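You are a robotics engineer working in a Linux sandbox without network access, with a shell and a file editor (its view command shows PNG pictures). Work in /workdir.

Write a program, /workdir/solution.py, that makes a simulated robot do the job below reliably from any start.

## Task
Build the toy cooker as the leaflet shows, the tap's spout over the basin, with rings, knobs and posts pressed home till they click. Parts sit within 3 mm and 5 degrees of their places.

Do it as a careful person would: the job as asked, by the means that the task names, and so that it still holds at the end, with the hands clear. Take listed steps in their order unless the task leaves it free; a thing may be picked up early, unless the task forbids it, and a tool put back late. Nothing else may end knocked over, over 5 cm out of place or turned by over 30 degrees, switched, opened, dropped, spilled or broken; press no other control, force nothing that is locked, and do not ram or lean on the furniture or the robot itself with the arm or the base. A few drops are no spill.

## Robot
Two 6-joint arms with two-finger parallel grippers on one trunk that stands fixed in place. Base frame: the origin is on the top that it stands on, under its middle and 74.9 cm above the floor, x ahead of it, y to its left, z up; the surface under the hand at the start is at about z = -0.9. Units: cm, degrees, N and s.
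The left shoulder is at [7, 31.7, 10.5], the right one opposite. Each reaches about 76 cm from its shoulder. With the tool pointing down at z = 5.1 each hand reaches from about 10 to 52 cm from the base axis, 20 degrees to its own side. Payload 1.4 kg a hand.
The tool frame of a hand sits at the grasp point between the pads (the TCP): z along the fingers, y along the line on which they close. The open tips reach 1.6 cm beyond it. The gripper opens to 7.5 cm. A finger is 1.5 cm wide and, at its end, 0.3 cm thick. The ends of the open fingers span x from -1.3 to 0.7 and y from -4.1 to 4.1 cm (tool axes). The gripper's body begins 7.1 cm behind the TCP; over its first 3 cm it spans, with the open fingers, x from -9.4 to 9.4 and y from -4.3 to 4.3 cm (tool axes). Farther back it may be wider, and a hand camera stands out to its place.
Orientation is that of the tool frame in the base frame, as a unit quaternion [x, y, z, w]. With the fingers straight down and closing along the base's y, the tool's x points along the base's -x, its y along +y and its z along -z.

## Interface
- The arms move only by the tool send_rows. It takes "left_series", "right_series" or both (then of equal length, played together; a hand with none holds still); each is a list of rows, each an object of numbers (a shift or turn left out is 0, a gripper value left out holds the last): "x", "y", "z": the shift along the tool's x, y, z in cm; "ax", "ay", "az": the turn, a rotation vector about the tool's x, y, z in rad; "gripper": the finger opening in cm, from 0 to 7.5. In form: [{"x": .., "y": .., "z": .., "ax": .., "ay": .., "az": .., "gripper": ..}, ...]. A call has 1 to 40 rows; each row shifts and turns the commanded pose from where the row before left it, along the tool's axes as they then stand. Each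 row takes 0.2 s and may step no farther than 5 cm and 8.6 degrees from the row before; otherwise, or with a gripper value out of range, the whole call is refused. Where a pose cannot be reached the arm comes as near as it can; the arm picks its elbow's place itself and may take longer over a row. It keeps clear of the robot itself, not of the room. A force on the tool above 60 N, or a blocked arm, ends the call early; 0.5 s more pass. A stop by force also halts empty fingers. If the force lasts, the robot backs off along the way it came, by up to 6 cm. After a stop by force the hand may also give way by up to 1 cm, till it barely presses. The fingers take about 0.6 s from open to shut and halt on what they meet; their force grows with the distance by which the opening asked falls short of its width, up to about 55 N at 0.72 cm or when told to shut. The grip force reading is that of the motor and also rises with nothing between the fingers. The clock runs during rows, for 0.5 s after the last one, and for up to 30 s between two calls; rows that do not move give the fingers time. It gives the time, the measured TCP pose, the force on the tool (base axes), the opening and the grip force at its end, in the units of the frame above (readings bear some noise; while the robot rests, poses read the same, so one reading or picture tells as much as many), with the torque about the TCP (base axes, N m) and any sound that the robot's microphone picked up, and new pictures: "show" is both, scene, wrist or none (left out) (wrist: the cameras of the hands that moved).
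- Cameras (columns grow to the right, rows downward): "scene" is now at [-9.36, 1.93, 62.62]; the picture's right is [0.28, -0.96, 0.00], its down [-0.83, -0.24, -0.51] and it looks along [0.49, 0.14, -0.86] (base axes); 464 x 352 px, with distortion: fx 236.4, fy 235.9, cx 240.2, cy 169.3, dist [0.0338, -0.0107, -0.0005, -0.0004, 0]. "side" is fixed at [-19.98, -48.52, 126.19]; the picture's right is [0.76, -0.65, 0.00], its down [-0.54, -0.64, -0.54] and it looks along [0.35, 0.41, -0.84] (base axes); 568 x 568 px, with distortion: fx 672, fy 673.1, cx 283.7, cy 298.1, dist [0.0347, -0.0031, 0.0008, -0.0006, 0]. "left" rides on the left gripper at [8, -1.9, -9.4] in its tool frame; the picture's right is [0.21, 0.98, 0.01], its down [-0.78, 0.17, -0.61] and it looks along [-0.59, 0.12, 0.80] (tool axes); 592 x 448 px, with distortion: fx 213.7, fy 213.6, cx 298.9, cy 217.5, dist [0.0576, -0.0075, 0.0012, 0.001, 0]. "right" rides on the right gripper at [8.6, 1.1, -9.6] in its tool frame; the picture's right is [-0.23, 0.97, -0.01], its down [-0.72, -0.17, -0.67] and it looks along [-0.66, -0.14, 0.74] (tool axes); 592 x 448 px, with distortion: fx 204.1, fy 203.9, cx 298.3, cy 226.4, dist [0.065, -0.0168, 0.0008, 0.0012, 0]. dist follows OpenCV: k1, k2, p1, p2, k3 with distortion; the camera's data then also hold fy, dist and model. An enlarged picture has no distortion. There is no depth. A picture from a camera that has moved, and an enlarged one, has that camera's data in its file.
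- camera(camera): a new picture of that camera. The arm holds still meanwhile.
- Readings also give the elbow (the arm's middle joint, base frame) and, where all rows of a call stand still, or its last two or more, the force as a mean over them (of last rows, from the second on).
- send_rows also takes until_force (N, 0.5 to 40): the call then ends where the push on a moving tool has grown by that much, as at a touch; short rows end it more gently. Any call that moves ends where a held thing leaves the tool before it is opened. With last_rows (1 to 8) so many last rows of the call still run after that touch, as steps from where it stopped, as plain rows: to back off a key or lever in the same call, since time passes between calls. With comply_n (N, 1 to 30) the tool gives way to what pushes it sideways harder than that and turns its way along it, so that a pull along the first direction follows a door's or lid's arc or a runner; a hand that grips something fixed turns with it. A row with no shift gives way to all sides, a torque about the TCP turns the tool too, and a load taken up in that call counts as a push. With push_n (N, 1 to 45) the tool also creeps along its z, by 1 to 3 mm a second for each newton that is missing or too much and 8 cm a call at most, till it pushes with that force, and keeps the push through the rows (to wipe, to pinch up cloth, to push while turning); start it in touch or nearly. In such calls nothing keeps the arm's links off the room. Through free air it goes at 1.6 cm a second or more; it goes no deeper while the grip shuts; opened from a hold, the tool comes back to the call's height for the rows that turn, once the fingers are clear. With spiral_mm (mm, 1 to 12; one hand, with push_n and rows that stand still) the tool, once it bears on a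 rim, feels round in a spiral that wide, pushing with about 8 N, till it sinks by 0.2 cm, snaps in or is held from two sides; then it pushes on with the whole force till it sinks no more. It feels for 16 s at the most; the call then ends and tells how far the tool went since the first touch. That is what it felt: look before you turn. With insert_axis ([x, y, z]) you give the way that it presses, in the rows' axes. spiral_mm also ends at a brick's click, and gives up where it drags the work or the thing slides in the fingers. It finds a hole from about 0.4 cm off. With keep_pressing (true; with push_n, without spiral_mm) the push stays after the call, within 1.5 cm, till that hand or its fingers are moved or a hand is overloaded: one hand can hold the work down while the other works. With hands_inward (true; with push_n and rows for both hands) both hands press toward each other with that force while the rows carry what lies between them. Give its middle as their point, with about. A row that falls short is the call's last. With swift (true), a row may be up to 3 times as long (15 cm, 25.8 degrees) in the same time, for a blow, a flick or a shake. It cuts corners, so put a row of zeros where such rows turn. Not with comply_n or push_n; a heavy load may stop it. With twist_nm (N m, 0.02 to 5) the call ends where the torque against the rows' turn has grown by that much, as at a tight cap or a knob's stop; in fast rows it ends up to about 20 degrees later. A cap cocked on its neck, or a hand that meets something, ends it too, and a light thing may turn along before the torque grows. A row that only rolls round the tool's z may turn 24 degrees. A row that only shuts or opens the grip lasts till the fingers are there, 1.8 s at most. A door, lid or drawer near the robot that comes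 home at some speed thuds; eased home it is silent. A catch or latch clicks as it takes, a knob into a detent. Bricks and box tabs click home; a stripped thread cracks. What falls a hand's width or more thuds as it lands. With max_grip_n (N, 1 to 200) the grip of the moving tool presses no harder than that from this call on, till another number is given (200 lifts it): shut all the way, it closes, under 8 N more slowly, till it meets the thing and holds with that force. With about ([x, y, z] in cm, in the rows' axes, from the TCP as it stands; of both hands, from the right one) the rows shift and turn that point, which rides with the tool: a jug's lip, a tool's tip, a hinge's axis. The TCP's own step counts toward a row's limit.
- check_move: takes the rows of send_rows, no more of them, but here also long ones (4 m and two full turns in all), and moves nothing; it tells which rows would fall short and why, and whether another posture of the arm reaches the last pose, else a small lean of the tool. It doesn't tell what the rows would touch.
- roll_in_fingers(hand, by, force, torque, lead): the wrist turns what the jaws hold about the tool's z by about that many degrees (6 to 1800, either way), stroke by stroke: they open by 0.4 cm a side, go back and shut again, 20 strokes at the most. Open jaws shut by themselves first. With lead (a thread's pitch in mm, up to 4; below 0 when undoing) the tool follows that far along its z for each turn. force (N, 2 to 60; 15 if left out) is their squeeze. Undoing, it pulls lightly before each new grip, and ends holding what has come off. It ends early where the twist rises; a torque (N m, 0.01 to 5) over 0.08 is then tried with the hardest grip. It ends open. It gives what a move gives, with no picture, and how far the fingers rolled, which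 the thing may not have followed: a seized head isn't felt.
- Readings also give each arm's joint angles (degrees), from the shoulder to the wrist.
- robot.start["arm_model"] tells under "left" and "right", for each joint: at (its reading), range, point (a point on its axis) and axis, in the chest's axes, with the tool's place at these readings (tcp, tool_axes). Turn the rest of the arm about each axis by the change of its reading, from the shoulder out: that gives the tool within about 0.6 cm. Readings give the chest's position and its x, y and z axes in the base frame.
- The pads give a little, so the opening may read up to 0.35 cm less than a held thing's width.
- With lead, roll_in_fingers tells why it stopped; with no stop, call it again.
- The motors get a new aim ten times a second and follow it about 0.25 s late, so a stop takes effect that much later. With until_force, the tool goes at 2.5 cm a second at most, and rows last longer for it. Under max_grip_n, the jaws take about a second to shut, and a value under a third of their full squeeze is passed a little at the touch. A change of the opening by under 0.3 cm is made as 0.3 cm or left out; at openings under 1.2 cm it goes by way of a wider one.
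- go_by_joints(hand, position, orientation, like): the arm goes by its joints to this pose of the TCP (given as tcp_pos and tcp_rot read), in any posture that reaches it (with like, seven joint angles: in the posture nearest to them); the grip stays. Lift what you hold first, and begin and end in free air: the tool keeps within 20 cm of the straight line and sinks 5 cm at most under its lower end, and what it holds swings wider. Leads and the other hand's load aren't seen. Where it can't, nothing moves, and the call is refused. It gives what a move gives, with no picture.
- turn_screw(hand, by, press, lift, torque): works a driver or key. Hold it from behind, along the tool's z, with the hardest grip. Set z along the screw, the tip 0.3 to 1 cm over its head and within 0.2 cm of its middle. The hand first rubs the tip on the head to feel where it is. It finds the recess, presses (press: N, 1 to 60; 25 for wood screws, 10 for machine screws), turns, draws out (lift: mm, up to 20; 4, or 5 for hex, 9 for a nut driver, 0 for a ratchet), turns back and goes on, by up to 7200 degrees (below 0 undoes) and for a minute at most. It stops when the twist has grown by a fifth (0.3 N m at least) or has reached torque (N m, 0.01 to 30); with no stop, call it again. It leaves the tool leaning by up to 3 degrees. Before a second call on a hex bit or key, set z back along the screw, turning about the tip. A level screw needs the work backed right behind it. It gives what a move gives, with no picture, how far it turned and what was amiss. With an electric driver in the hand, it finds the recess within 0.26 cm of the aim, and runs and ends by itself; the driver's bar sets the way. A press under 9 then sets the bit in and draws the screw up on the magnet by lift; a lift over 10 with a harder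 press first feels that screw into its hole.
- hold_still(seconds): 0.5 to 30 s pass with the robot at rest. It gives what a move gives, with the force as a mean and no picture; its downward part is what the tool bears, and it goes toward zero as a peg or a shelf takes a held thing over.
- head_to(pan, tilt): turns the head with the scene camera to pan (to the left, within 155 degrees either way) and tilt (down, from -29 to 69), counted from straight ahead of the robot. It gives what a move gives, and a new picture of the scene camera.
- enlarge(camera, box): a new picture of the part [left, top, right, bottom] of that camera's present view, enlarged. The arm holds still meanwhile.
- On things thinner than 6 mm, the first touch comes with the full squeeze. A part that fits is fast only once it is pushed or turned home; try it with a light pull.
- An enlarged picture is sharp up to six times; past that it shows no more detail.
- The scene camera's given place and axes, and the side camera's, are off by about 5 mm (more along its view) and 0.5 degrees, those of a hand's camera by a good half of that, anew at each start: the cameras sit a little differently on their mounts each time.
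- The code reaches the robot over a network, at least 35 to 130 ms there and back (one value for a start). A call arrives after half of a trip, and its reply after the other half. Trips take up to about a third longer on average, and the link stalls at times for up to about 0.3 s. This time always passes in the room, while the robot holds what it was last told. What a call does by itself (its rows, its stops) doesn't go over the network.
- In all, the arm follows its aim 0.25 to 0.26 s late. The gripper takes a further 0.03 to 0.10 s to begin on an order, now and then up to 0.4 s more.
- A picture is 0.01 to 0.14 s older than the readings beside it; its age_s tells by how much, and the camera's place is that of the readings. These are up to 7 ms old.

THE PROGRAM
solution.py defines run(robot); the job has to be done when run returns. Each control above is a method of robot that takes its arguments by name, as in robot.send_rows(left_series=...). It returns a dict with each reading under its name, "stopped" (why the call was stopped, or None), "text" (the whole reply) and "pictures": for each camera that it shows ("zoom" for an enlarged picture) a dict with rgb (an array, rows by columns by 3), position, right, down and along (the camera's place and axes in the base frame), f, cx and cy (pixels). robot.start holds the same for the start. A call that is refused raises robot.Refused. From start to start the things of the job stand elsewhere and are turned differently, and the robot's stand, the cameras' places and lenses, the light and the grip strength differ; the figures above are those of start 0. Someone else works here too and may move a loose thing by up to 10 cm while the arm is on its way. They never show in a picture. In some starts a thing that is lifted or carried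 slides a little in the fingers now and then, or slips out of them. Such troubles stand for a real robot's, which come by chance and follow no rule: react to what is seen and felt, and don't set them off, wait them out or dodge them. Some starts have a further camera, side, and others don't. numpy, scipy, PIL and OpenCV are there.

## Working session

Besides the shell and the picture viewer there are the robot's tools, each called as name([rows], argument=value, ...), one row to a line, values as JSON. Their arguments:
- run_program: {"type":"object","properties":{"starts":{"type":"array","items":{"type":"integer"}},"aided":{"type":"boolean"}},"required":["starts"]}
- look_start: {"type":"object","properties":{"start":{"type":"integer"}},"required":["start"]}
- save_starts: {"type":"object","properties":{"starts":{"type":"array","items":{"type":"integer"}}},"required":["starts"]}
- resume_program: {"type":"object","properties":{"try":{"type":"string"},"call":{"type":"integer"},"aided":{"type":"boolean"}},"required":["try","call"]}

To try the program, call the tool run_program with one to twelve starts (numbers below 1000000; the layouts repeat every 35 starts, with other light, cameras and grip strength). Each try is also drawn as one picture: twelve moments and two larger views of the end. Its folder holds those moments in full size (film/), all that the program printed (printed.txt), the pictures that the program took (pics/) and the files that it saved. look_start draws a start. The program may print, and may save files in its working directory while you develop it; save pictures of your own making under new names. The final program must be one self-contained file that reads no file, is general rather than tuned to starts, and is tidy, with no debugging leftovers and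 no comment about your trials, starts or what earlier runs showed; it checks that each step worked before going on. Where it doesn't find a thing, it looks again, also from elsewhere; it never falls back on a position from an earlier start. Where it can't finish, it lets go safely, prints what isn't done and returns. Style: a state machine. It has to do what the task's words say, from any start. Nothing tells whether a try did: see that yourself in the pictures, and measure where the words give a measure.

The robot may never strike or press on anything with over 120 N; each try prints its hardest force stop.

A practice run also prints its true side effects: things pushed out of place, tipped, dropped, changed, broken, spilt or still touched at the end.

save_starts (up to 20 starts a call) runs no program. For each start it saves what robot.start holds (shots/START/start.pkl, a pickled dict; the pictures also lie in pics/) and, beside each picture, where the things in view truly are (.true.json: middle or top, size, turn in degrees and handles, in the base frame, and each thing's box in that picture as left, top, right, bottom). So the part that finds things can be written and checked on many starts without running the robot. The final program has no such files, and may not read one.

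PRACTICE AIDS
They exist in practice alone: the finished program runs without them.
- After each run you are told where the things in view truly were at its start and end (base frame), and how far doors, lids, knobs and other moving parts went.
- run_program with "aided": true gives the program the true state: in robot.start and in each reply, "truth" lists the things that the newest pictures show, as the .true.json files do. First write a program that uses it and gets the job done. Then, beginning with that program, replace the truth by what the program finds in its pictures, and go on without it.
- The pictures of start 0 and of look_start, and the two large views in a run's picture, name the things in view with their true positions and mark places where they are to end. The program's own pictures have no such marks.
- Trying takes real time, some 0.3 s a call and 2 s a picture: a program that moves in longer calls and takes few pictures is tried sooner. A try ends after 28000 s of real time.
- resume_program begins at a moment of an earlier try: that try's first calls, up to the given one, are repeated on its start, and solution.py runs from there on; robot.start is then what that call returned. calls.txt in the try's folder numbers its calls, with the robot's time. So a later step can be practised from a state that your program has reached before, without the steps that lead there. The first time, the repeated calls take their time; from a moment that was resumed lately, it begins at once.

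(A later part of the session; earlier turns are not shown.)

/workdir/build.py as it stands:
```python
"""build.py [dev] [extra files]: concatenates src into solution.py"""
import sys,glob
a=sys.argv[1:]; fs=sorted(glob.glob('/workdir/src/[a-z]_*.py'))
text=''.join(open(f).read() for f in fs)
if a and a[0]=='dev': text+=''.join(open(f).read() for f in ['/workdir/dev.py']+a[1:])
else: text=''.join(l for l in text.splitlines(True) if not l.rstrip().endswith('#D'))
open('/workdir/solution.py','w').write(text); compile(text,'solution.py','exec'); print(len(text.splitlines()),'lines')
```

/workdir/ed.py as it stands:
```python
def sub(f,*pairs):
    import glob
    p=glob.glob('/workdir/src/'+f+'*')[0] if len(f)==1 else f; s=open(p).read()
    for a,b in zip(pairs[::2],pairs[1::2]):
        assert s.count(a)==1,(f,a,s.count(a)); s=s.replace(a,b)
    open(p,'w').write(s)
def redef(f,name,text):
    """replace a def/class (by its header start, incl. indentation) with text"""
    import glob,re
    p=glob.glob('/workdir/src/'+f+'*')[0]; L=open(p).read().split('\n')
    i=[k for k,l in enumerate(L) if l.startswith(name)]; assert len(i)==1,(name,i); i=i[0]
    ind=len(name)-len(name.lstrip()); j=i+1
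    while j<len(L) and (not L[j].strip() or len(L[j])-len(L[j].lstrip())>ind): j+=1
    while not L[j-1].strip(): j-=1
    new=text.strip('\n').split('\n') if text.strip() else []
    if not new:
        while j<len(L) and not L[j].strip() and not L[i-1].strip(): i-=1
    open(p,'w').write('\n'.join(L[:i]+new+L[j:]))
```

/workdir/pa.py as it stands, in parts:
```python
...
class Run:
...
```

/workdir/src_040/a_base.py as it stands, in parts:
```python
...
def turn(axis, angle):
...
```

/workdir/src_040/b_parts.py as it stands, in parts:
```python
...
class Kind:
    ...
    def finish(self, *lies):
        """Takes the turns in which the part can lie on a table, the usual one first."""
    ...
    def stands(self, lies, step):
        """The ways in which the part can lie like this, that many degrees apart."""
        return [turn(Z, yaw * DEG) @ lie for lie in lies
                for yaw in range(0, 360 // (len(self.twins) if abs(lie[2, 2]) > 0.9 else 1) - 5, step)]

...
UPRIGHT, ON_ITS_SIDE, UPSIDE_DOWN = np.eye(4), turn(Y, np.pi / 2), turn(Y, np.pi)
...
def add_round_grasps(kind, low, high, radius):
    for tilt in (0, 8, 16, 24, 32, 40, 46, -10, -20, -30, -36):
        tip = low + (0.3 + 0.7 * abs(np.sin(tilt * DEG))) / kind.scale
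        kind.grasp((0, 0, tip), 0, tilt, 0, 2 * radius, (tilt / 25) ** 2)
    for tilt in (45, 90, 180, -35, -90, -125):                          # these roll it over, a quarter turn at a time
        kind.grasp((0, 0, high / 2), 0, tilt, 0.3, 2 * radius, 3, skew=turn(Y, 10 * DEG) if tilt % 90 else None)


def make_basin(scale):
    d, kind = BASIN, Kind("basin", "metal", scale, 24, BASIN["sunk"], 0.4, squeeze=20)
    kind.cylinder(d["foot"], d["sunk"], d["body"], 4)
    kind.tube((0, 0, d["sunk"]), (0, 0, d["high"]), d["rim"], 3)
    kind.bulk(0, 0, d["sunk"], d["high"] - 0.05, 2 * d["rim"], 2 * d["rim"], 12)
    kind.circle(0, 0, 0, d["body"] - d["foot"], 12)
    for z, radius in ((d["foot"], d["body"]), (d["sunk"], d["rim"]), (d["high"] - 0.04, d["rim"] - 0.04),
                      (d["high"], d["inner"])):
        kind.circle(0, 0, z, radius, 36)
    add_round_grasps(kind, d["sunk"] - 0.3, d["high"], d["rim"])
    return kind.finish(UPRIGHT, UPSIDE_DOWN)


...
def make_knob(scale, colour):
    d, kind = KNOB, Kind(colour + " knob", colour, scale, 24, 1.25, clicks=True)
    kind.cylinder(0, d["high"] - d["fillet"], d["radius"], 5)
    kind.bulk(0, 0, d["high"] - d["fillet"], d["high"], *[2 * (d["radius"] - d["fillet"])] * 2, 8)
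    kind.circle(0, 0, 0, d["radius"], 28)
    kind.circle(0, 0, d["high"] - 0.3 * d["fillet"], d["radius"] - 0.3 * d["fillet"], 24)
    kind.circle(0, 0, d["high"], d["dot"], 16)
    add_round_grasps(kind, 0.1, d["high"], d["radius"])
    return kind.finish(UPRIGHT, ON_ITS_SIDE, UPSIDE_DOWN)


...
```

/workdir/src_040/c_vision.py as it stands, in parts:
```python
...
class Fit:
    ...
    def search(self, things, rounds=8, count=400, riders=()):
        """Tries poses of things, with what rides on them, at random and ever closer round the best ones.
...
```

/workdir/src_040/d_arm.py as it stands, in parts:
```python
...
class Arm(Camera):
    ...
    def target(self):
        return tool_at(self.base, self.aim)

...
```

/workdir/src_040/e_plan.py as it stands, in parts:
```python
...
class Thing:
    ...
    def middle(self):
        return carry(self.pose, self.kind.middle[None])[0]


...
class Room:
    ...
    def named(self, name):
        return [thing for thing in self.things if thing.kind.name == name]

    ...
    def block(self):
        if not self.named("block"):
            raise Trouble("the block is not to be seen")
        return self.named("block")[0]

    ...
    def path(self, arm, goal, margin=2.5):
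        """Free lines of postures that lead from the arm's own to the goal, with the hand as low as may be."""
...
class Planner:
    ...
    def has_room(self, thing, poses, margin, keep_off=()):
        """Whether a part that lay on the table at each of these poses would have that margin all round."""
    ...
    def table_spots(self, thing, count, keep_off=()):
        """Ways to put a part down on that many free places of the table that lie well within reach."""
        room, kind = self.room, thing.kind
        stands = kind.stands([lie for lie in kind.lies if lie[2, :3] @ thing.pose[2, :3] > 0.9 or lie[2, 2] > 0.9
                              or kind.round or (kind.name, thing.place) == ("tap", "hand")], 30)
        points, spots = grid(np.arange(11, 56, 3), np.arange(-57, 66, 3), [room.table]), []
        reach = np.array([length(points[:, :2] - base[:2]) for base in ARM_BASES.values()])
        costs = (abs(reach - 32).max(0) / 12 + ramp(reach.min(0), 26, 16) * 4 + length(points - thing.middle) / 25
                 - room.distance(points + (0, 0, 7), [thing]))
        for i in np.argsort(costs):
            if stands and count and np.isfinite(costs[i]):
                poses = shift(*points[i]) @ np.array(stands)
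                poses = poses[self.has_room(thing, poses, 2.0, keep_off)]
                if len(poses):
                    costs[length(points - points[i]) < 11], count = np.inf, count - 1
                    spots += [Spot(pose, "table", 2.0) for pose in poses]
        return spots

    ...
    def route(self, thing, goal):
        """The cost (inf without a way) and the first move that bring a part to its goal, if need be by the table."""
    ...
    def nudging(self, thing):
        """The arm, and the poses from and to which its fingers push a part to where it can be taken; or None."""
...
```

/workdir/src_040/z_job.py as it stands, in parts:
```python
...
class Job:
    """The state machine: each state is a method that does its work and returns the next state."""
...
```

```bash
cd /workdir && cat py; ./py <<'E'
from ed import *
sub('b','''    add_round_grasps(kind, d["sunk"] - 0.3, d["high"], d["rim"])
    return kind.finish(UPRIGHT, UPSIDE_DOWN)''','''    add_round_grasps(kind, d["sunk"] - 0.3, d["high"], d["rim"])
    on_rim_and_foot = turn(Y, np.arctan2(d["sunk"] - d["foot"], d["rim"] - d["body"]))
    return kind.finish(UPRIGHT, on_rim_and_foot, UPSIDE_DOWN)''')
sub('e','''        stands = kind.stands([lie for lie in kind.lies if lie[2, :3] @ thing.pose[2, :3] > 0.9 or lie[2, 2] > 0.9
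                              or kind.round or (kind.name, thing.place) == ("tap", "hand")], 30)''','''        stands = kind.stands([lie for lie in kind.lies if lie[2, :3] @ thing.pose[2, :3] > 0.9
                              or lie[2, 2] > (thing.pose[2, 2] - 0.2 if kind.round else 0.9)
                              or (kind.name, thing.place) == ("tap", "hand")], 30)''')
E
python3 build.py dev
cat > tlie.py <<'E'
import sys,time
from pa import *
name,li=sys.argv[1],int(sys.argv[2]); rng=np.random.default_rng(1)
for st in (257,259,261,263):
    R=Run('039_start%d'%st); c=[int(os.path.basename(f)[:4]) for f in R.snaps if 'CHOOSE' in f][0 if name=='basin' else 3]
    for k in range(4):
        job=R.job(c); room=job.room; pl=job.planner
        th=[t for t in room.named(name) if t.place=='table'][0]; kind=th.kind
        goal=G['seat'](kind,room.block.pose,[p for n,p in job.steps if n==name][0])
        while 1:
            p=th.middle[:2]+rng.normal(0,6,2)
            pose=G['shift'](*p,room.table)@G['turn'](G['Z'],rng.uniform(0,6.28))@kind.lies[li]
            if pl.has_room(th,pose[None],0.0)[0]: break
        th.pose=pose; out=[]; t0=time.process_time()
        for hop in range(5):
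            cost,mv=pl.route(th,goal)
            if not mv: out.append('none nudge=%s'%bool(pl.nudging(th))); break
            out.append('%.1f %s g%d ->%s %.2f'%(cost,mv.arm.side,mv.grasp,mv.target.place,mv.target.pose[2,2]))
            if mv.target.place=='home': break
            th.pose=mv.target.pose
        print(st,p.round(),out,'%.0fs'%(time.process_time()-t0),flush=True)
E
(timeout 550 python3 tlie.py basin 1 > tmp/l1.txt 2>&1 &) ; timeout 550 python3 tlie.py basin 2 > tmp/l2.txt 2>&1; cat tmp/l1.txt tmp/l2.txt
```

```text
#!/bin/bash
# run a python snippet from stdin with /workdir on the path
cd /workdir; PYTHONPATH=/workdir:$PYTHONPATH python3 - "$@"
2787 lines
257 [ 33. -26.] ['8.4 right g14 ->table 0.26', '2.2 left g8 ->home 1.00'] 3s
257 [ 24. -26.] ['4.9 right g9 ->home 1.00'] 0s
257 [ 28. -27.] ['9.3 right g19 ->table 0.26', '2.8 right g8 ->home 1.00'] 3s
257 [ 33. -31.] ['3.1 right g8 ->home 1.00'] 0s
259 [ 31. -31.] ['2.4 left g8 ->home 1.00'] 0s
259 [ 39. -30.] ['3.4 left g8 ->home 1.00'] 0s
259 [ 31. -32.] ['3.4 right g4 ->home 1.00'] 0s
259 [ 20. -42.] ['6.7 right g9 ->home 1.00'] 0s
261 [ 20. -14.] ['5.3 right g6 ->home 1.00'] 0s
261 [22. -3.] ['4.7 left g6 ->home 1.00'] 0s
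261 [21. -3.] ['3.9 right g5 ->home 1.00'] 0s
261 [ 27. -19.] ['4.2 right g5 ->home 1.00'] 0s
263 [28. -6.] ['3.8 right g5 ->home 1.00'] 0s
263 [23. -7.] ['3.4 right g4 ->home 1.00'] 0s
263 [26. -6.] ['4.3 right g4 ->home 1.00'] 0s
263 [24. -3.] ['5.7 right g10 ->home 1.00'] 0s
257 [ 33. -26.] ['none nudge=True'] 10s
257 [ 24. -26.] ['none nudge=True'] 10s
257 [ 28. -27.] ['none nudge=True'] 10s
257 [ 33. -31.] ['none nudge=True'] 10s
259 [ 31. -31.] ['none nudge=True'] 10s
259 [ 39. -30.] ['none nudge=True'] 8s
259 [ 31. -32.] ['none nudge=True'] 10s
259 [ 20. -42.] ['none nudge=True'] 10s
261 [ 20. -14.] ['none nudge=True'] 12s
261 [22. -3.] ['none nudge=True'] 11s
261 [21. -3.] ['none nudge=True'] 10s
261 [ 27. -19.] ['none nudge=True'] 11s
263 [28. -6.] ['none nudge=True'] 8s
263 [26. -6.] ['none nudge=True'] 9s
263 [ 29. -11.] ['none nudge=True'] 9s
263 [32. -7.] ['none nudge=True'] 8s
```

```bash
cd /workdir && ls runs | tr '\n' ' '; echo; grep -h -H "FOUND \(ring\|basin\|red knob\|blue knob\)" runs/*/notes.txt | grep -v " 1\. *\] " | cut -c1-150 | head -30; grep -H "DROP \(ring\|basin\)" runs/*/notes.txt | cut -c1-120; df -h /workdir | tail -1
```

```text
003_start0 004_start0 005_start0 006_start12 006_start2 006_start22 006_start25 006_start3 006_start5 007_start0 007_start15 007_start19 007_start7 008_start12 008_start5 009_start0 009_start1 009_start12 010_start12 011_start28 011_start5 012_start12 013_start12 014_start12 014_start27 015_start12 015_start27 015_start4 015_start5 016_start35 016_start36 016_start37 016_start41 016_start42 016_start43 016_start61 016_start65 018_start38 018_start39 018_start40 018_start44 018_start45 018_start46 018_start48 018_start49 018_start50 018_start51 019_start40 020_start40 021_start41 022_start52 022_start53 022_start54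 022_start55 022_start56 022_start57 022_start58 022_start72 022_start74 022_start80 022_start84 022_start86 023_start57 024_start57 025_start57 026_start86 027_start57 028_start57 029_start115 029_start119 029_start59 029_start60 029_start62 029_start63 029_start64 029_start66 029_start67 029_start88 029_start91 029_start92 030_start64 031_start105 031_start106 031_start107 031_start108 031_start109 031_start110 031_start111 031_start112 031_start117 031_start131 031_start138 031_start139 032_start106 033_start148 033_start149 033_start151 033_start153 033_start155 033_start156 033_start157 033_start159 033_start160 033_start163 033_start170 033_start173 034_start178 034_start180 034_start183 034_start187 034_start191 034_start192 034_start196 034_start197 034_start200 034_start201 034_start202 034_start206 035_start210 035_start211 035_start212 035_start213 035_start214 035_start215 035_start216 035_start217 035_start218 035_start219 035_start220 035_start221 036_start216 036_start222 036_start223 036_start224 036_start225 036_start226 036_start227 036_start228 036_start229 036_start230 036_start231 036_start232 037_start233 037_start234 037_start235 037_start236 037_start237 037_start238 037_start239 037_start240 037_start241 037_start242 037_start243 037_start244 038_start245 038_start246 038_start247 038_start248 038_start249 038_start250 038_start251 038_start252 038_start253 038_start254 038_start255 038_start256 039_start257 039_start258 039_start259 039_start260 039_start261 039_start262 039_start263 039_start264 039_start265 039_start266 039_start267 039_start268 040_start269 040_start270 040_start271 040_start272 040_start273 040_start274 040_start275 040_start276 040_start277 040_start278 040_start279 040_start280 
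runs/015_start12/notes.txt:[72 27] FOUND basin [ 31.32 -30.99] 0.82 [0. 0. 1.]
runs/015_start12/notes.txt:[73 27] FOUND ring [ 14.19 -53.19] 0.73 [0. 0. 1.]
runs/015_start12/notes.txt:[74 27] FOUND ring [ 22.26 -35.5 ] 0.71 [0. 0. 1.]
runs/015_start12/notes.txt:[75 28] FOUND red knob [ 20.13 -43.38] 0.65 [0. 0. 1.]
runs/015_start12/notes.txt:[84 31] FOUND blue knob [ 43.04 -11.39] 0.52 [-0.  0. -1.]
runs/015_start12/notes.txt:[131 41] FOUND red knob [ 15.89 -22.64] 0.66 [0. 0. 1.]
runs/015_start27/notes.txt:[74 26] FOUND basin [ 22.92 -22.04] 0.79 [0. 0. 1.]
runs/015_start27/notes.txt:[75 26] FOUND ring [10.63 10.34] 0.74 [0. 0. 1.]
runs/015_start27/notes.txt:[76 27] FOUND ring [ 50.19 -16.43] 0.72 [0. 0. 1.]
runs/015_start27/notes.txt:[78 28] FOUND red knob [40.79  2.42] 0.60 [0. 0. 1.]
runs/015_start27/notes.txt:[226 58] FOUND red knob [26.62  4.47] 0.65 [0. 0. 1.]
runs/015_start27/notes.txt:[227 59] FOUND blue knob [30.47 -2.02] 0.62 [0. 0. 1.]
runs/015_start4/notes.txt:[73 26] FOUND basin [49.35  4.69] 0.82 [0. 0. 1.]
runs/015_start4/notes.txt:[74 26] FOUND ring [ 26.43 -12.41] 0.78 [0. 0. 1.]
runs/015_start4/notes.txt:[75 26] FOUND ring [43.03 -2.65] 0.78 [0. 0. 1.]
runs/015_start4/notes.txt:[77 28] FOUND red knob [50.41 23.98] 0.68 [0. 0. 1.]
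runs/015_start4/notes.txt:[82 29] FOUND red knob [ 7.77 -2.42] 0.61 [0. 0. 1.]
runs/015_start4/notes.txt:[83 30] FOUND blue knob [ 24.69 -18.35] 0.61 [0. 0. 1.]
runs/015_start5/notes.txt:[76 27] FOUND ring [44.22 -6.23] 0.75 [0. 0. 1.]
runs/015_start5/notes.txt:[77 27] FOUND ring [ 28.63 -34.1 ] 0.79 [0. 0. 1.]
runs/015_start5/notes.txt:[78 28] FOUND red knob [ 23.29 -23.73] 0.62 [0. 0. 1.]
runs/015_start5/notes.txt:[79 29] FOUND red knob [ 23.43 -41.13] 0.63 [0. 0. 1.]
runs/015_start5/notes.txt:[114 38] FOUND blue knob [38.16 -7.83] 0.64 [0. 0. 1.]
runs/015_start5/notes.txt:[117 38] FOUND basin [ 10.61 -42.5 ] 0.81 [0. 0. 1.]
runs/016_start35/notes.txt:[74 26] FOUND basin [ 26.94 -19.1 ] 0.82 [0. 0. 1.]
runs/016_start35/notes.txt:[75 27] FOUND ring [26.82 -9.31] 0.77 [0. 0. 1.]
runs/016_start35/notes.txt:[76 27] FOUND ring [27.23 -1.7 ] 0.75 [0. 0. 1.]
runs/016_start35/notes.txt:[77 28] FOUND red knob [23.46 28.31] 0.57 [0. 0. 1.]
runs/016_start35/notes.txt:[78 29] FOUND red knob [27.07  8.39] 0.56 [0. 0. 1.]
runs/016_start35/notes.txt:[79 29] FOUND blue knob [ 13.01 -22.24] 0.46 [0. 0. 1.]
runs/034_start180/notes.txt:[109 40] DROP basin 3 25 [ 12.74 -42.45   6.93]
runs/034_start180/notes.txt:[355 65] DROP ring 5 24 [ 31.32 -29.04   5.92]
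runs/034_start183/notes.txt:[91 93] DROP basin 6 26 [ 36.62 -22.62   9.38]
runs/034_start183/notes.txt:[231 164] DROP ring 6 15 [39.94  0.59 10.51]
runs/034_start191/notes.txt:[252 85] DROP ring 4 17 [33.35 -3.8   8.96]
runs/034_start192/notes.txt:[119 38] DROP basin 6 34 [ 32.72 -69.84   7.74]
runs/034_start192/notes.txt:[375 72] DROP ring 5 19 [ 30.47 -46.2    8.  ]
runs/034_start197/notes.txt:[416 131] DROP ring 13 15 [22.5  13.01 11.73]
runs/034_start200/notes.txt:[333 58] DROP ring 4 32 [ 27.3  -18.19   9.43]
runs/034_start201/notes.txt:[123 37] DROP basin 4 20 [ 45.81 -38.71   6.73]
runs/034_start206/notes.txt:[275 76] DROP ring 11 20 [33.49  0.68 10.  ]
runs/035_start210/notes.txt:[129 212] DROP basin 4 23 [ 31.51 -15.11   5.86]
runs/035_start210/notes.txt:[396 335] DROP ring 5 15 [32.64 -5.03  7.1 ]
runs/035_start212/notes.txt:[362 406] DROP ring 3 18 [ 27.26 -18.27  16.62]
runs/035_start213/notes.txt:[99 44] DROP basin 3 27 [ 19.87 -48.84   6.49]
runs/035_start213/notes.txt:[285 67] DROP ring 5 25 [ 26.9  -35.85   6.98]
runs/035_start215/notes.txt:[522 114] DROP ring 20 24 [23.91 -0.37 10.27]
runs/035_start216/notes.txt:[147 103] DROP basin 6 15 [ 29.94 -23.97  11.01]
runs/035_start216/notes.txt:[378 191] DROP ring 6 23 [ 19.06 -46.79   5.8 ]
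runs/035_start218/notes.txt:[219 56] DROP ring 8 14 [34.97  3.75 12.01]
runs/035_start219/notes.txt:[128 196] DROP basin 3 12 [31.44 -1.92  7.76]
runs/035_start219/notes.txt:[358 301] DROP ring 5 22 [25.51 -5.87 10.26]
runs/035_start221/notes.txt:[372 133] DROP ring 8 18 [41.2   1.79  8.7 ]
/dev/vda        252G   23G   59G  28% /
```

```bash
cd /workdir && grep -n "def colour" -A32 src/c_vision.py | head -120; grep -H "left the tool\|slipped out" runs/0{29,3[0-9],40}_*/printed.txt | cut -c1-110
```

```text
94:    def colour(self, name):
95-        """How much each pixel has that colour, from 0 to 1, with a blank border for lookup."""
96-        if "table" not in self.maps:
97-            a, b, v = self.tones().transpose(2, 0, 1)
98-            greens = ((a < -0.07) & (b < -0.04) & (b > -0.5) & (v > 3.8))[::3, ::3]
99-            usual = [np.median(np.append(m[::3, ::3][greens], [typical] * 200))
100-                     for m, typical in ((a, -0.22), (b, -0.22), (v, 4.7))]
101-            da, db, dv = a - usual[0], b - usual[1], v - usual[2]
102-            table = ramp(np.hypot(da, db / 1.4), 0.12, 0.07) * ramp(dv, -0.85, -0.6) * ramp(dv, 0.5, 0.35)
103-            pale = ramp(a, 0.24, 0.14) * ramp(b, -0.36, -0.26) * ramp(b, 0.16, 0.08)
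104-            self.maps.update({key: np.pad(value.astype(np.float32), 1) for key, value in dict(
105-                table=table, red=ramp(a, 0.38, 0.62), blue=ramp(b - a, 0.25, 0.45) * ramp(b, 0.04, 0.16),
106-                wood=ramp(a, -0.03, 0.04) * ramp(a, 0.6, 0.45) * ramp(a - b, 0.12, 0.3),
107-                striped=np.maximum(ramp(a, 0.12, 0.4), 0.8 * ramp(dv, -0.5, -0.8)),
108-                grey=pale * ramp(da, 0.04, 0.12) * ramp(dv, -0.6, -0.3),
109-                metal=pale * np.maximum(ramp(da, 0.03, 0.12), ramp(abs(dv), 0.3, 0.6)),
110-                teal=ramp(a, -0.03, -0.1) * ramp(db - da, 0.04, 0.09) * ramp(dv, -0.25, -0.05)).items()})
111-        return self.maps[name]
112-
113-    def edges(self, level):
114-        """The strength of edges across eight directions in the picture halved that many times."""
115-        if level not in self.maps:
116-            image = self.rgb.astype(np.float32)
117-            for _ in range(level):
118-                image = cv2.pyrDown(image)
119-            image = cv2.GaussianBlur(image, (0, 0), 1.1)
120-            dx, dy = (cv2.Sobel(image, cv2.CV_32F, *d) / (image.mean(2, keepdims=True) + 40) for d in ((1, 0), (0, 1)))
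121-            xx, xy, yy = ((p * q).sum(2) for p, q in ((dx, dx), (dx, dy), (dy, dy)))
122-            across = np.array([np.sqrt(abs(np.cos(a) ** 2 * xx + np.sin(2 * a) * xy + np.sin(a) ** 2 * yy))
123-                               for a in np.arange(8) * np.pi / 8], np.float32)
124-            sharp = np.maximum(across - np.roll(across, 4, 0), 0)
125-            self.maps[level] = np.pad(sharp / (sharp + 0.3), ((0, 0), (1, 1), (1, 1)))
126-        return self.maps[level]
--
157:def colour_match(picture, kind, seen, colours=None):
158-    """How well the colours on and round a part suit it at the poses seen[...] in the camera's frame."""
159-    colours, middle = picture.colour(kind.colour) if colours is None else colours, carry(seen, kind.middle[None])
160-    inside = lookup(colours, picture.project(carry(seen, kind.skin))).mean(-1)
161-    around = carry(seen, kind.skirt) if kind.large else middle + 1.1 * kind.radius * halo(middle[..., 0, :])
162-    return inside - lookup(colours, picture.project(around)).sum(-1) / max(around.shape[-2], 1)
163-
164-
165-# ---------------------------------------------------------------- fitting outlines to pictures
166-
167-class Play:
168-    """How things or cameras may be off together: the spreads of shifts along, and turns about, a frame's axes."""
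169-
170-    def __init__(self, members, frame, shifts, degrees):
171-        self.members, self.frame = members, frame
172-        self.spreads = np.r_[np.broadcast_to(shifts, 3), np.broadcast_to(degrees, 3) * DEG]
173-
174-
175-class Fit:
176-    """Moves things and cameras within their plays till the things' outlines lie on the edges in the pictures."""
177-
178-    def __init__(self, pictures, things, plays, others=()):
179-        self.pictures, self.things, self.plays = pictures, things, plays
180-        self.others = things + [thing for thing in others if thing not in things]
181-        self.start = {member: member.pose for member in pictures + things + sum((p.members for p in plays), [])}
182-        self.free = np.concatenate([play.spreads for play in plays]) > 0
183-        self.values = np.zeros(len(self.free))          # in units of the spreads
184-        self.knowledge, self.matches, self.ends = None, {}, {}
185-
186-    def pose_of(self, member, values):
187-        pose = self.start[member]
188-        for i, play in list(enumerate(self.plays))[::-1]:
189-            if member in play.members:
--
310:    def colour(self, thing):
311-        return max(colour_match(picture, thing.kind, inverse(picture.pose) @ thing.pose) for picture in self.pictures)
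312-
313-    def merit(self, thing):
314-        """The quality, but less for a post whose ends do not show and a tap amid its own colour or at another thing."""
315-        if (thing.kind.name, thing.place) == ("post", "table"):
316-            return self.quality(thing) * (0.6 + 0.4 * ramp(len(self.ends[thing]), 15, 25))
317-        if thing.kind.name != "tap" or thing.place == "socket":
318-            return self.quality(thing)
319-        picture = self.pictures[0]
320-        rings = np.sqrt(np.linspace(0.01, 2, 40))[:, None, None] * halo(picture.pose[:3, 3] - thing.middle, 70)
321-        pixels = picture.pixels(thing.middle + thing.kind.radius * rings.reshape(-1, 3))
322-        pale = lookup(picture.colour("grey") * np.pad(~picture.covered(self.others[1:], 0.5), 1), pixels)
323-        own = pale @ lookup(np.pad(picture.covered([thing], 0.1), 1), pixels) / (pale.sum() + 1)
324-        apart = all(box_distance(carry(inverse(other.pose) @ thing.pose, thing.kind.skin), other.kind.boxes).min() > 0.3
325-                    for other in self.others[1:])
326-        return self.quality(thing) * (0.7 * ramp(own, 0.25, 0.6) + 0.3 * ramp(own, 0.78, 0.95)) * (0.65, 1)[apart]
runs/029_start64/printed.txt:arrange: stopped in row 8 (right hand): the held thing left the tool; the command
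runs/032_start106/printed.txt:place: stopped in row 7 (left hand): the held thing left the tool; the commanded
runs/034_start178/printed.txt:place: the tap has slipped out of the fingers
runs/034_start178/printed.txt:place: the post has slipped out of the fingers
runs/034_start180/printed.txt:place: the basin has slipped out of the fingers
runs/034_start180/printed.txt:place: the ring has slipped out of the fingers
runs/034_start180/printed.txt:place: the red knob has slipped out of the fingers
runs/034_start183/printed.txt:place: the basin has slipped out of the fingers
runs/034_start183/printed.txt:place: the ring has slipped out of the fingers
runs/034_start183/printed.txt:place: the red knob has slipped out of the fingers
runs/034_start187/printed.txt:place: the tap has slipped out of the fingers
runs/034_start187/printed.txt:place: the post has slipped out of the fingers
runs/034_start187/printed.txt:place: the plank has slipped out of the fingers
runs/034_start191/printed.txt:place: the ring has slipped out of the fingers
runs/034_start191/printed.txt:place: the blue knob has slipped out of the fingers
runs/034_start191/printed.txt:place: the post has slipped out of the fingers
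runs/034_start192/printed.txt:place: the basin has slipped out of the fingers
runs/034_start192/printed.txt:place: the ring has slipped out of the fingers
runs/034_start192/printed.txt:place: the red knob has slipped out of the fingers
runs/034_start196/printed.txt:place: the tap has slipped out of the fingers
runs/034_start196/printed.txt:place: the post has slipped out of the fingers
runs/034_start197/printed.txt:take: stopped in row 7 (right hand): the held thing left the tool; the commanded
runs/034_start197/printed.txt:place: the ring has slipped out of the fingers
runs/034_start197/printed.txt:survey: stopped in row 8 (right hand): the held thing left the tool; the command
runs/034_start200/printed.txt:place: the ring has slipped out of the fingers
runs/034_start200/printed.txt:place: the blue knob has slipped out of the fingers
runs/034_start201/printed.txt:place: the basin has slipped out of the fingers
runs/034_start202/printed.txt:place: the tap has slipped out of the fingers
runs/034_start202/printed.txt:place: the post has slipped out of the fingers
runs/034_start206/printed.txt:place: the ring has slipped out of the fingers
runs/034_start206/printed.txt:place: the blue knob has slipped out of the fingers
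runs/035_start210/printed.txt:place: the basin has slipped out of the fingers
runs/035_start210/printed.txt:place: the ring has slipped out of the fingers
runs/035_start210/printed.txt:place: the red knob has slipped out of the fingers
runs/035_start210/printed.txt:place: the post has slipped out of the fingers
runs/035_start211/printed.txt:place: the tap has slipped out of the fingers
runs/035_start211/printed.txt:place: the post has slipped out of the fingers
runs/035_start212/printed.txt:place: the ring has slipped out of the fingers
runs/035_start212/printed.txt:place: the blue knob has slipped out of the fingers
runs/035_start212/printed.txt:place: the post has slipped out of the fingers
runs/035_start212/printed.txt:place: the plank has slipped out of the fingers
runs/035_start213/printed.txt:place: the basin has slipped out of the fingers
runs/035_start213/printed.txt:place: the ring has slipped out of the fingers
runs/035_start213/printed.txt:place: the red knob has slipped out of the fingers
runs/035_start213/printed.txt:place: the post has slipped out of the fingers
runs/035_start213/printed.txt:place: the plank has slipped out of the fingers
runs/035_start214/printed.txt:place: the tap has slipped out of the fingers
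runs/035_start214/printed.txt:place: the plank has slipped out of the fingers
runs/035_start215/printed.txt:place: the ring has slipped out of the fingers
runs/035_start215/printed.txt:place: the blue knob has slipped out of the fingers
runs/035_start215/printed.txt:place: the post has slipped out of the fingers
runs/035_start216/printed.txt:place: the basin has slipped out of the fingers
runs/035_start216/printed.txt:place: the ring has slipped out of the fingers
runs/035_start217/printed.txt:place: the tap has slipped out of the fingers
runs/035_start217/printed.txt:place: the post has slipped out of the fingers
runs/035_start217/printed.txt:place: the plank has slipped out of the fingers
runs/035_start218/printed.txt:place: the ring has slipped out of the fingers
runs/035_start219/printed.txt:place: the basin has slipped out of the fingers
runs/035_start219/printed.txt:place: the ring has slipped out of the fingers
runs/035_start219/printed.txt:place: the red knob has slipped out of the fingers
runs/035_start219/printed.txt:place: the post has slipped out of the fingers
runs/035_start219/printed.txt:place: the plank has slipped out of the fingers
runs/035_start220/printed.txt:place: the tap has slipped out of the fingers
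runs/035_start220/printed.txt:place: the post has slipped out of the fingers
runs/035_start221/printed.txt:place: the ring has slipped out of the fingers
runs/035_start221/printed.txt:place: the blue knob has slipped out of the fingers
runs/035_start221/printed.txt:place: the post has slipped out of the fingers
runs/036_start224/printed.txt:place: stopped in row 6 (right hand): the held thing left the tool; the commande
runs/036_start231/printed.txt:place: stopped in row 7 (left hand): the held thing left the tool; the commanded
runs/037_start237/printed.txt:place: stopped in row 4 (left hand): the held thing left the tool; the commanded
runs/037_start237/printed.txt:take: stopped in row 4 (left hand): the held thing left the tool; the commanded 
runs/040_start275/printed.txt:place: stopped in row 7 (left hand): the held thing left the tool; the commanded
runs/040_start278/printed.txt:take: stopped in row 4 (left hand): the held thing left the tool; the commanded 
```

```bash
cd /workdir && ./py <<'E'
import re,glob
for f in sorted(glob.glob('runs/03[3-9]_*/notes.txt')):
    for l in open(f):
        m=re.search(r'FOUND (ring|basin|red knob|blue knob) \[.*?\] ([\d.]+) \[(.*?)\]',l)
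        if m and float(m[3].split()[-1])<0.9: print(f[5:17],l.strip()[:110])
E
for d in runs/035_* runs/036_start216; do echo $d $(tail -1 $d/printed.txt | cut -c1-80); done
```

```text
034_start180 [523 77] FOUND red knob [ 17.36 -22.32] 0.53 [-0. -0. -1.]
034_start180 [576 124] FOUND red knob [ 17.37 -22.33] 0.72 [ 0. -0. -1.]
034_start180 [582 141] FOUND red knob [ 17.38 -22.33] 0.71 [ 0. -0. -1.]
034_start180 [588 157] FOUND red knob [ 17.38 -22.34] 0.73 [ 0. -0. -1.]
034_start180 [594 173] FOUND red knob [ 17.39 -22.33] 0.70 [ 0. -0. -1.]
034_start180 [600 188] FOUND red knob [ 17.38 -22.33] 0.72 [ 0. -0. -1.]
034_start180 [606 205] FOUND red knob [ 17.39 -22.33] 0.73 [ 0. -0. -1.]
034_start180 [612 221] FOUND red knob [ 17.4  -22.34] 0.72 [ 0. -0. -1.]
034_start183 [391 175] FOUND red knob [31.18 -3.06] 0.52 [-0. -0. -1.]
034_start183 [471 223] FOUND red knob [22.66 -3.05] 0.52 [-0. -0. -1.]
034_start183 [498 241] FOUND red knob [13.96 -3.08] 0.50 [-0. -0. -1.]
034_start183 [520 259] FOUND red knob [13.96 -3.08] 0.70 [-0. -0. -1.]
034_start183 [546 278] FOUND red knob [ 17.82 -10.05] 0.52 [-0. -0. -1.]
034_start183 [572 297] FOUND red knob [13.64 -2.84] 0.51 [-0. -0. -1.]
034_start183 [598 316] FOUND red knob [17.4  -9.75] 0.53 [-0. -0. -1.]
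034_start183 [625 333] FOUND red knob [13.29 -2.65] 0.51 [-0. -0. -1.]
034_start191 [524 100] FOUND blue knob [ 36.93 -25.07] 0.52 [-1. -0. -0.]
034_start191 [549 102] FOUND blue knob [ 29.97 -19.83] 0.46 [-1. -0. -0.]
034_start192 [537 82] FOUND red knob [ 28.1 -35.8] 0.53 [-0. -0. -1.]
034_start192 [617 129] FOUND red knob [ 24.26 -36.05] 0.55 [-0. -0. -1.]
034_start192 [642 146] FOUND red knob [ 30.73 -41.57] 0.53 [-0. -0. -1.]
034_start192 [664 161] FOUND red knob [ 22.   -41.22] 0.55 [-0. -0. -1.]
034_start192 [690 178] FOUND red knob [ 24.33 -45.38] 0.52 [-0. -0. -1.]
034_start192 [717 194] FOUND red knob [ 28.11 -52.42] 0.54 [-0. -0. -1.]
034_start192 [738 208] FOUND red knob [ 28.1 -52.4] 0.68 [-0. -0. -1.]
034_start192 [765 224] FOUND red knob [ 32.08 -59.64] 0.51 [-0. -0. -1.]
034_start201 [145 39] FOUND basin [ 37.57 -37.5 ] 0.52 [-0.  0. -1.]
034_start201 [173 199] FOUND basin [ 44.77 -35.43] 0.51 [ 0.  0. -1.]
034_start201 [202 340] FOUND basin [ 35.85 -35.23] 0.51 [ 0.  0. -1.]
034_start201 [224 496] FOUND basin [ 35.87 -35.24] 0.69 [ 0.  0. -1.]
034_start201 [247 658] FOUND basin [ 35.87 -35.24] 0.69 [ 0.  0. -1.]
034_start201 [274 829] FOUND basin [ 44.28 -35.61] 0.52 [ 0.  0. -1.]
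034_start201 [305 994] FOUND basin [ 35.47 -35.73] 0.52 [ 0.  0. -1.]
034_start206 [614 97] FOUND blue knob [28.57 10.26] 0.52 [-1. -0.  0.]
034_start206 [640 101] FOUND blue knob [28.48 10.27] 0.39 [-1. -0.  0.]
035_start215 [782 133] FOUND blue knob [16.54 -6.24  7.19] 0.49 [-1. -0.  0.] table
035_start215 [814 140] FOUND blue knob [15.72 -4.94  7.19] 0.52 [-1. -0.  0.] table
runs/035_start210 Not put in: post, post, board, plank
runs/035_start211 Not put in: post, board, plank
runs/035_start212 The cooker is built.
runs/035_start213 The cooker is built.
runs/035_start214 All is in place, but not clicked home: post
runs/035_start215 Not put in: post, board, plank
runs/035_start216 Not put in: ring, red knob, red knob, blue knob, post, post, board, plank
runs/035_start217 The cooker is built.
runs/035_start218 Not put in: red knob, red knob, blue knob, post, post, board, plank
runs/035_start219 The cooker is built.
runs/035_start220 Not put in: post, board, plank
runs/035_start221 Not put in: post, board, plank
runs/036_start216 The cooker is built.
```

```bash
cd /workdir && ./py <<'E'
from ed import *
sub('b','''kind.finish(UPRIGHT, on_rim_and_foot, UPSIDE_DOWN)''','''kind.finish(UPRIGHT, on_rim_and_foot, ON_ITS_SIDE, UPSIDE_DOWN)''',
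'''    return kind.finish(UPRIGHT, UPSIDE_DOWN)''','''    return kind.finish(UPRIGHT, ON_ITS_SIDE, UPSIDE_DOWN)''')
E
python3 build.py dev
(timeout 550 python3 tlie.py ring 2 > tmp/l1.txt 2>&1; timeout 300 python3 tlie.py "red knob" 2 > tmp/l3.txt 2>&1 &) ; timeout 550 python3 tlie.py basin 3 > tmp/l2.txt 2>&1; sleep 20; tail -n 20 tmp/l1.txt tmp/l2.txt tmp/l3.txt
```

```text
2787 lines
==> tmp/l1.txt <==
257 [ 24. -31.] ['19.1 right g21 ->table 0.00', '7.0 right g6 ->home 1.00'] 3s
257 [ 19. -32.] ['26.6 right g15 ->table -1.00', '20.3 right g21 ->table 0.00', '8.2 left g10 ->home 1.00'] 14s
257 [ 24. -35.] ['19.2 right g21 ->table 0.00', '7.0 right g6 ->home 1.00'] 3s
257 [ 18. -36.] ['26.6 right g15 ->table -1.00', '20.3 right g21 ->table 0.00', '8.2 left g10 ->home 1.00'] 14s
259 [ 17. -10.] ['18.7 right g21 ->table 0.00', '7.1 right g6 ->home 1.00'] 5s
259 [  9. -12.] ['23.3 left g21 ->table 0.00', '11.6 right g13 ->home 1.00'] 5s
259 [12. -3.] ['18.6 right g21 ->table 0.00', '7.1 right g6 ->home 1.00'] 5s
259 [11. -9.] ['18.7 right g21 ->table 0.00', '7.1 right g6 ->home 1.00'] 5s
261 [11.  4.] ['none nudge=True'] 2s
261 [ 17. -11.] ['18.8 right g21 ->table 0.00', '7.0 right g6 ->home 1.00'] 5s
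261 [15. -8.] ['18.8 right g21 ->table 0.00', '7.0 right g6 ->home 1.00'] 5s
261 [ 9. -9.] ['18.8 right g21 ->table 0.00', '7.0 right g6 ->home 1.00'] 5s
263 [40. 52.] ['20.8 left g21 ->table 0.00', '9.5 left g13 ->home 1.00'] 8s
263 [38. 55.] ['20.8 left g21 ->table 0.00', '9.5 left g13 ->home 1.00'] 8s
263 [43. 46.] ['20.8 left g21 ->table 0.00', '9.5 left g13 ->home 1.00'] 7s
263 [38. 56.] ['20.8 left g21 ->table 0.00', '9.5 left g13 ->home 1.00'] 8s

==> tmp/l2.txt <==
257 [ 33. -26.] ['15.0 right g21 ->table 0.00', '5.4 right g6 ->home 1.00'] 5s
257 [ 24. -26.] ['15.3 right g21 ->table 0.00', '5.4 right g6 ->home 1.00'] 5s
257 [ 28. -27.] ['15.2 right g21 ->table 0.00', '5.4 right g6 ->home 1.00'] 5s
257 [ 33. -31.] ['15.0 right g21 ->table 0.00', '5.4 right g6 ->home 1.00'] 5s
259 [ 31. -31.] ['15.1 right g21 ->table 0.00', '5.6 right g6 ->home 1.00'] 4s
259 [ 39. -30.] ['15.1 right g21 ->table 0.00', '5.6 right g6 ->home 1.00'] 3s
259 [ 31. -32.] ['15.2 right g21 ->table 0.00', '5.6 right g6 ->home 1.00'] 4s
259 [ 20. -42.] ['15.5 right g21 ->table 0.00', '5.6 right g6 ->home 1.00'] 5s
261 [ 20. -14.] ['15.6 right g21 ->table 0.00', '5.7 left g10 ->home 1.00'] 5s
261 [22. -3.] ['15.3 right g21 ->table 0.00', '5.7 left g10 ->home 1.00'] 5s
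261 [21. -3.] ['14.6 right g21 ->table 0.00', '5.3 right g6 ->home 1.00'] 12s
261 [ 27. -19.] ['15.6 right g21 ->table 0.00', '5.7 left g10 ->home 1.00'] 5s
263 [28. -6.] ['14.9 right g21 ->table 0.00', '5.2 left g10 ->home 1.00'] 3s
263 [26. -6.] ['14.0 right g21 ->table 0.00', '4.5 left g9 ->home 1.00'] 4s
263 [ 29. -11.] ['14.0 right g21 ->table 0.00', '4.5 left g9 ->home 1.00'] 4s
263 [32. -7.] ['14.9 right g21 ->table 0.00', '5.2 left g10 ->home 1.00'] 3s

==> tmp/l3.txt <==
257 [ 17. -40.] ['27.0 right g15 ->table -1.00', '21.6 left g21 ->table 0.00', '10.8 right g17 ->home 1.00'] 16s
257 [ 22. -43.] ['19.7 right g21 ->table 0.00', '8.8 right g13 ->home 1.00'] 5s
257 [ 16. -44.] ['20.0 right g21 ->table 0.00', '9.0 right g13 ->home 1.00'] 5s
257 [ 24. -43.] ['19.7 right g21 ->table 0.00', '8.8 right g13 ->home 1.00'] 5s
259 [43. -7.] ['22.3 right g21 ->table 0.00', '9.2 right g13 ->home 1.00'] 5s
259 [ 32. -17.] ['22.2 right g21 ->table 0.00', '11.5 right g17 ->home 1.00'] 6s
259 [46. -4.] ['22.4 right g21 ->table 0.00', '9.2 right g13 ->home 1.00'] 5s
259 [47.  7.] ['22.8 right g21 ->table 0.00', '11.3 left g17 ->home 1.00'] 6s
261 [ 50. -26.] ['24.0 right g21 ->table 0.00', '13.2 left g17 ->home 1.00'] 7s
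261 [ 47. -22.] ['24.3 right g21 ->table 0.00', '13.2 left g17 ->home 1.00'] 6s
261 [ 42. -23.] ['24.0 right g21 ->table 0.00', '13.2 left g17 ->home 1.00'] 6s
261 [ 46. -22.] ['24.4 right g21 ->table 0.00', '13.2 left g17 ->home 1.00'] 7s
263 [23.  7.] ['20.7 right g21 ->table 0.00', '9.9 left g17 ->home 1.00'] 6s
263 [28. -2.] ['20.5 right g21 ->table 0.00', '9.9 left g17 ->home 1.00'] 6s
```

```bash
cd /workdir && cat > fresh.py <<'E'
# dev only: lets a resumed try begin from PARK
_jinit=Job.__init__
def _fresh(s,robot):
    pics=robot.start.setdefault('pictures',{})
    for c in ('scene','left','right'):
        if c not in pics: pics[c]=robot.camera(camera=c)['pictures'][c]
    _jinit(s,robot)
Job.__init__=_fresh
E
python3 build.py dev fresh.py
```

```text
2795 lines
```

resume_program(try="040_start275", call=173)

```text
start 275: the program ran to its end; ended at 2259 s after 1240 calls; force stops 0; side effects: none; picture: runs/041_start275/film.png
truly, at the start (base frame, cm): toy cooker block middle [40.9, 23.6, 3.3], turned -124.0 degrees; toy sink basin middle [11.8, -11.0, 0.5], turned 84.0 degrees; toy tap middle [36.3, 65.8, 1.6], turned 102.0 degrees; tiled back board middle [50.8, 55.0, 5.4], turned 100.0 degrees; red toy plank middle [41.1, -17.5, 0.0], turned -117.0 degrees; toy hob ring middle [25.7, -11.8, -0.1], turned -73.0 degrees; toy hob ring middle [14.0, -0.1, -0.1], turned 155.0 degrees; red toy knob middle [31.0, 6.0, 0.2], turned -133.0 degrees; red toy knob middle [23.3, -3.7, 0.2], turned 120.0 degrees; blue toy knob middle [10.0, 12.5, 0.2], turned -158.0 degrees; grooved post middle [44.4, 63.1, 7.5], turned 100.0 degrees; grooved post middle [47.4, 45.1, 7.5], turned 103.0 degrees; pencil case middle [58.6, -40.5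, 2.1], turned -98.0 degrees; parts rest middle [48.2, 54.5, 0.3], turned -80.0 degrees; leaflet middle [69.1, 27.2, 12.3], turned -104.0 degrees
truly, at the end (base frame, cm): toy cooker block middle [36.0, 28.2, 3.3], turned -149.0 degrees; toy sink basin middle [29.1, 24.9, 5.6], turned 61.0 degrees; toy tap middle [30.9, 22.0, 7.8], turned -149.0 degrees; tiled back board middle [39.8, 21.9, 11.7], turned 31.0 degrees; red toy plank middle [39.7, 21.9, 18.2], turned 31.0 degrees; toy hob ring middle [38.0, 29.1, 6.9], turned -12.0 degrees; toy hob ring middle [44.2, 32.8, 6.9], turned -130.0 degrees; red toy knob middle [34.5, 34.9, 7.2], turned -12.0 degrees; red toy knob middle [40.8, 38.6, 7.2], turned -104.0 degrees; blue toy knob middle [26.2, 29.9, 7.2], turned -126.0 degrees; grooved post middle [50.6, 28.4, 11.4], turned 31.0 degrees; grooved post middle [28.9, 15.4, 11.4], turned 31.0 degrees
place: the board does not go in
place: the board does not get over its seat
place: the board does not get over its seat
place: the board does not get over its seat
The cooker is built.
```

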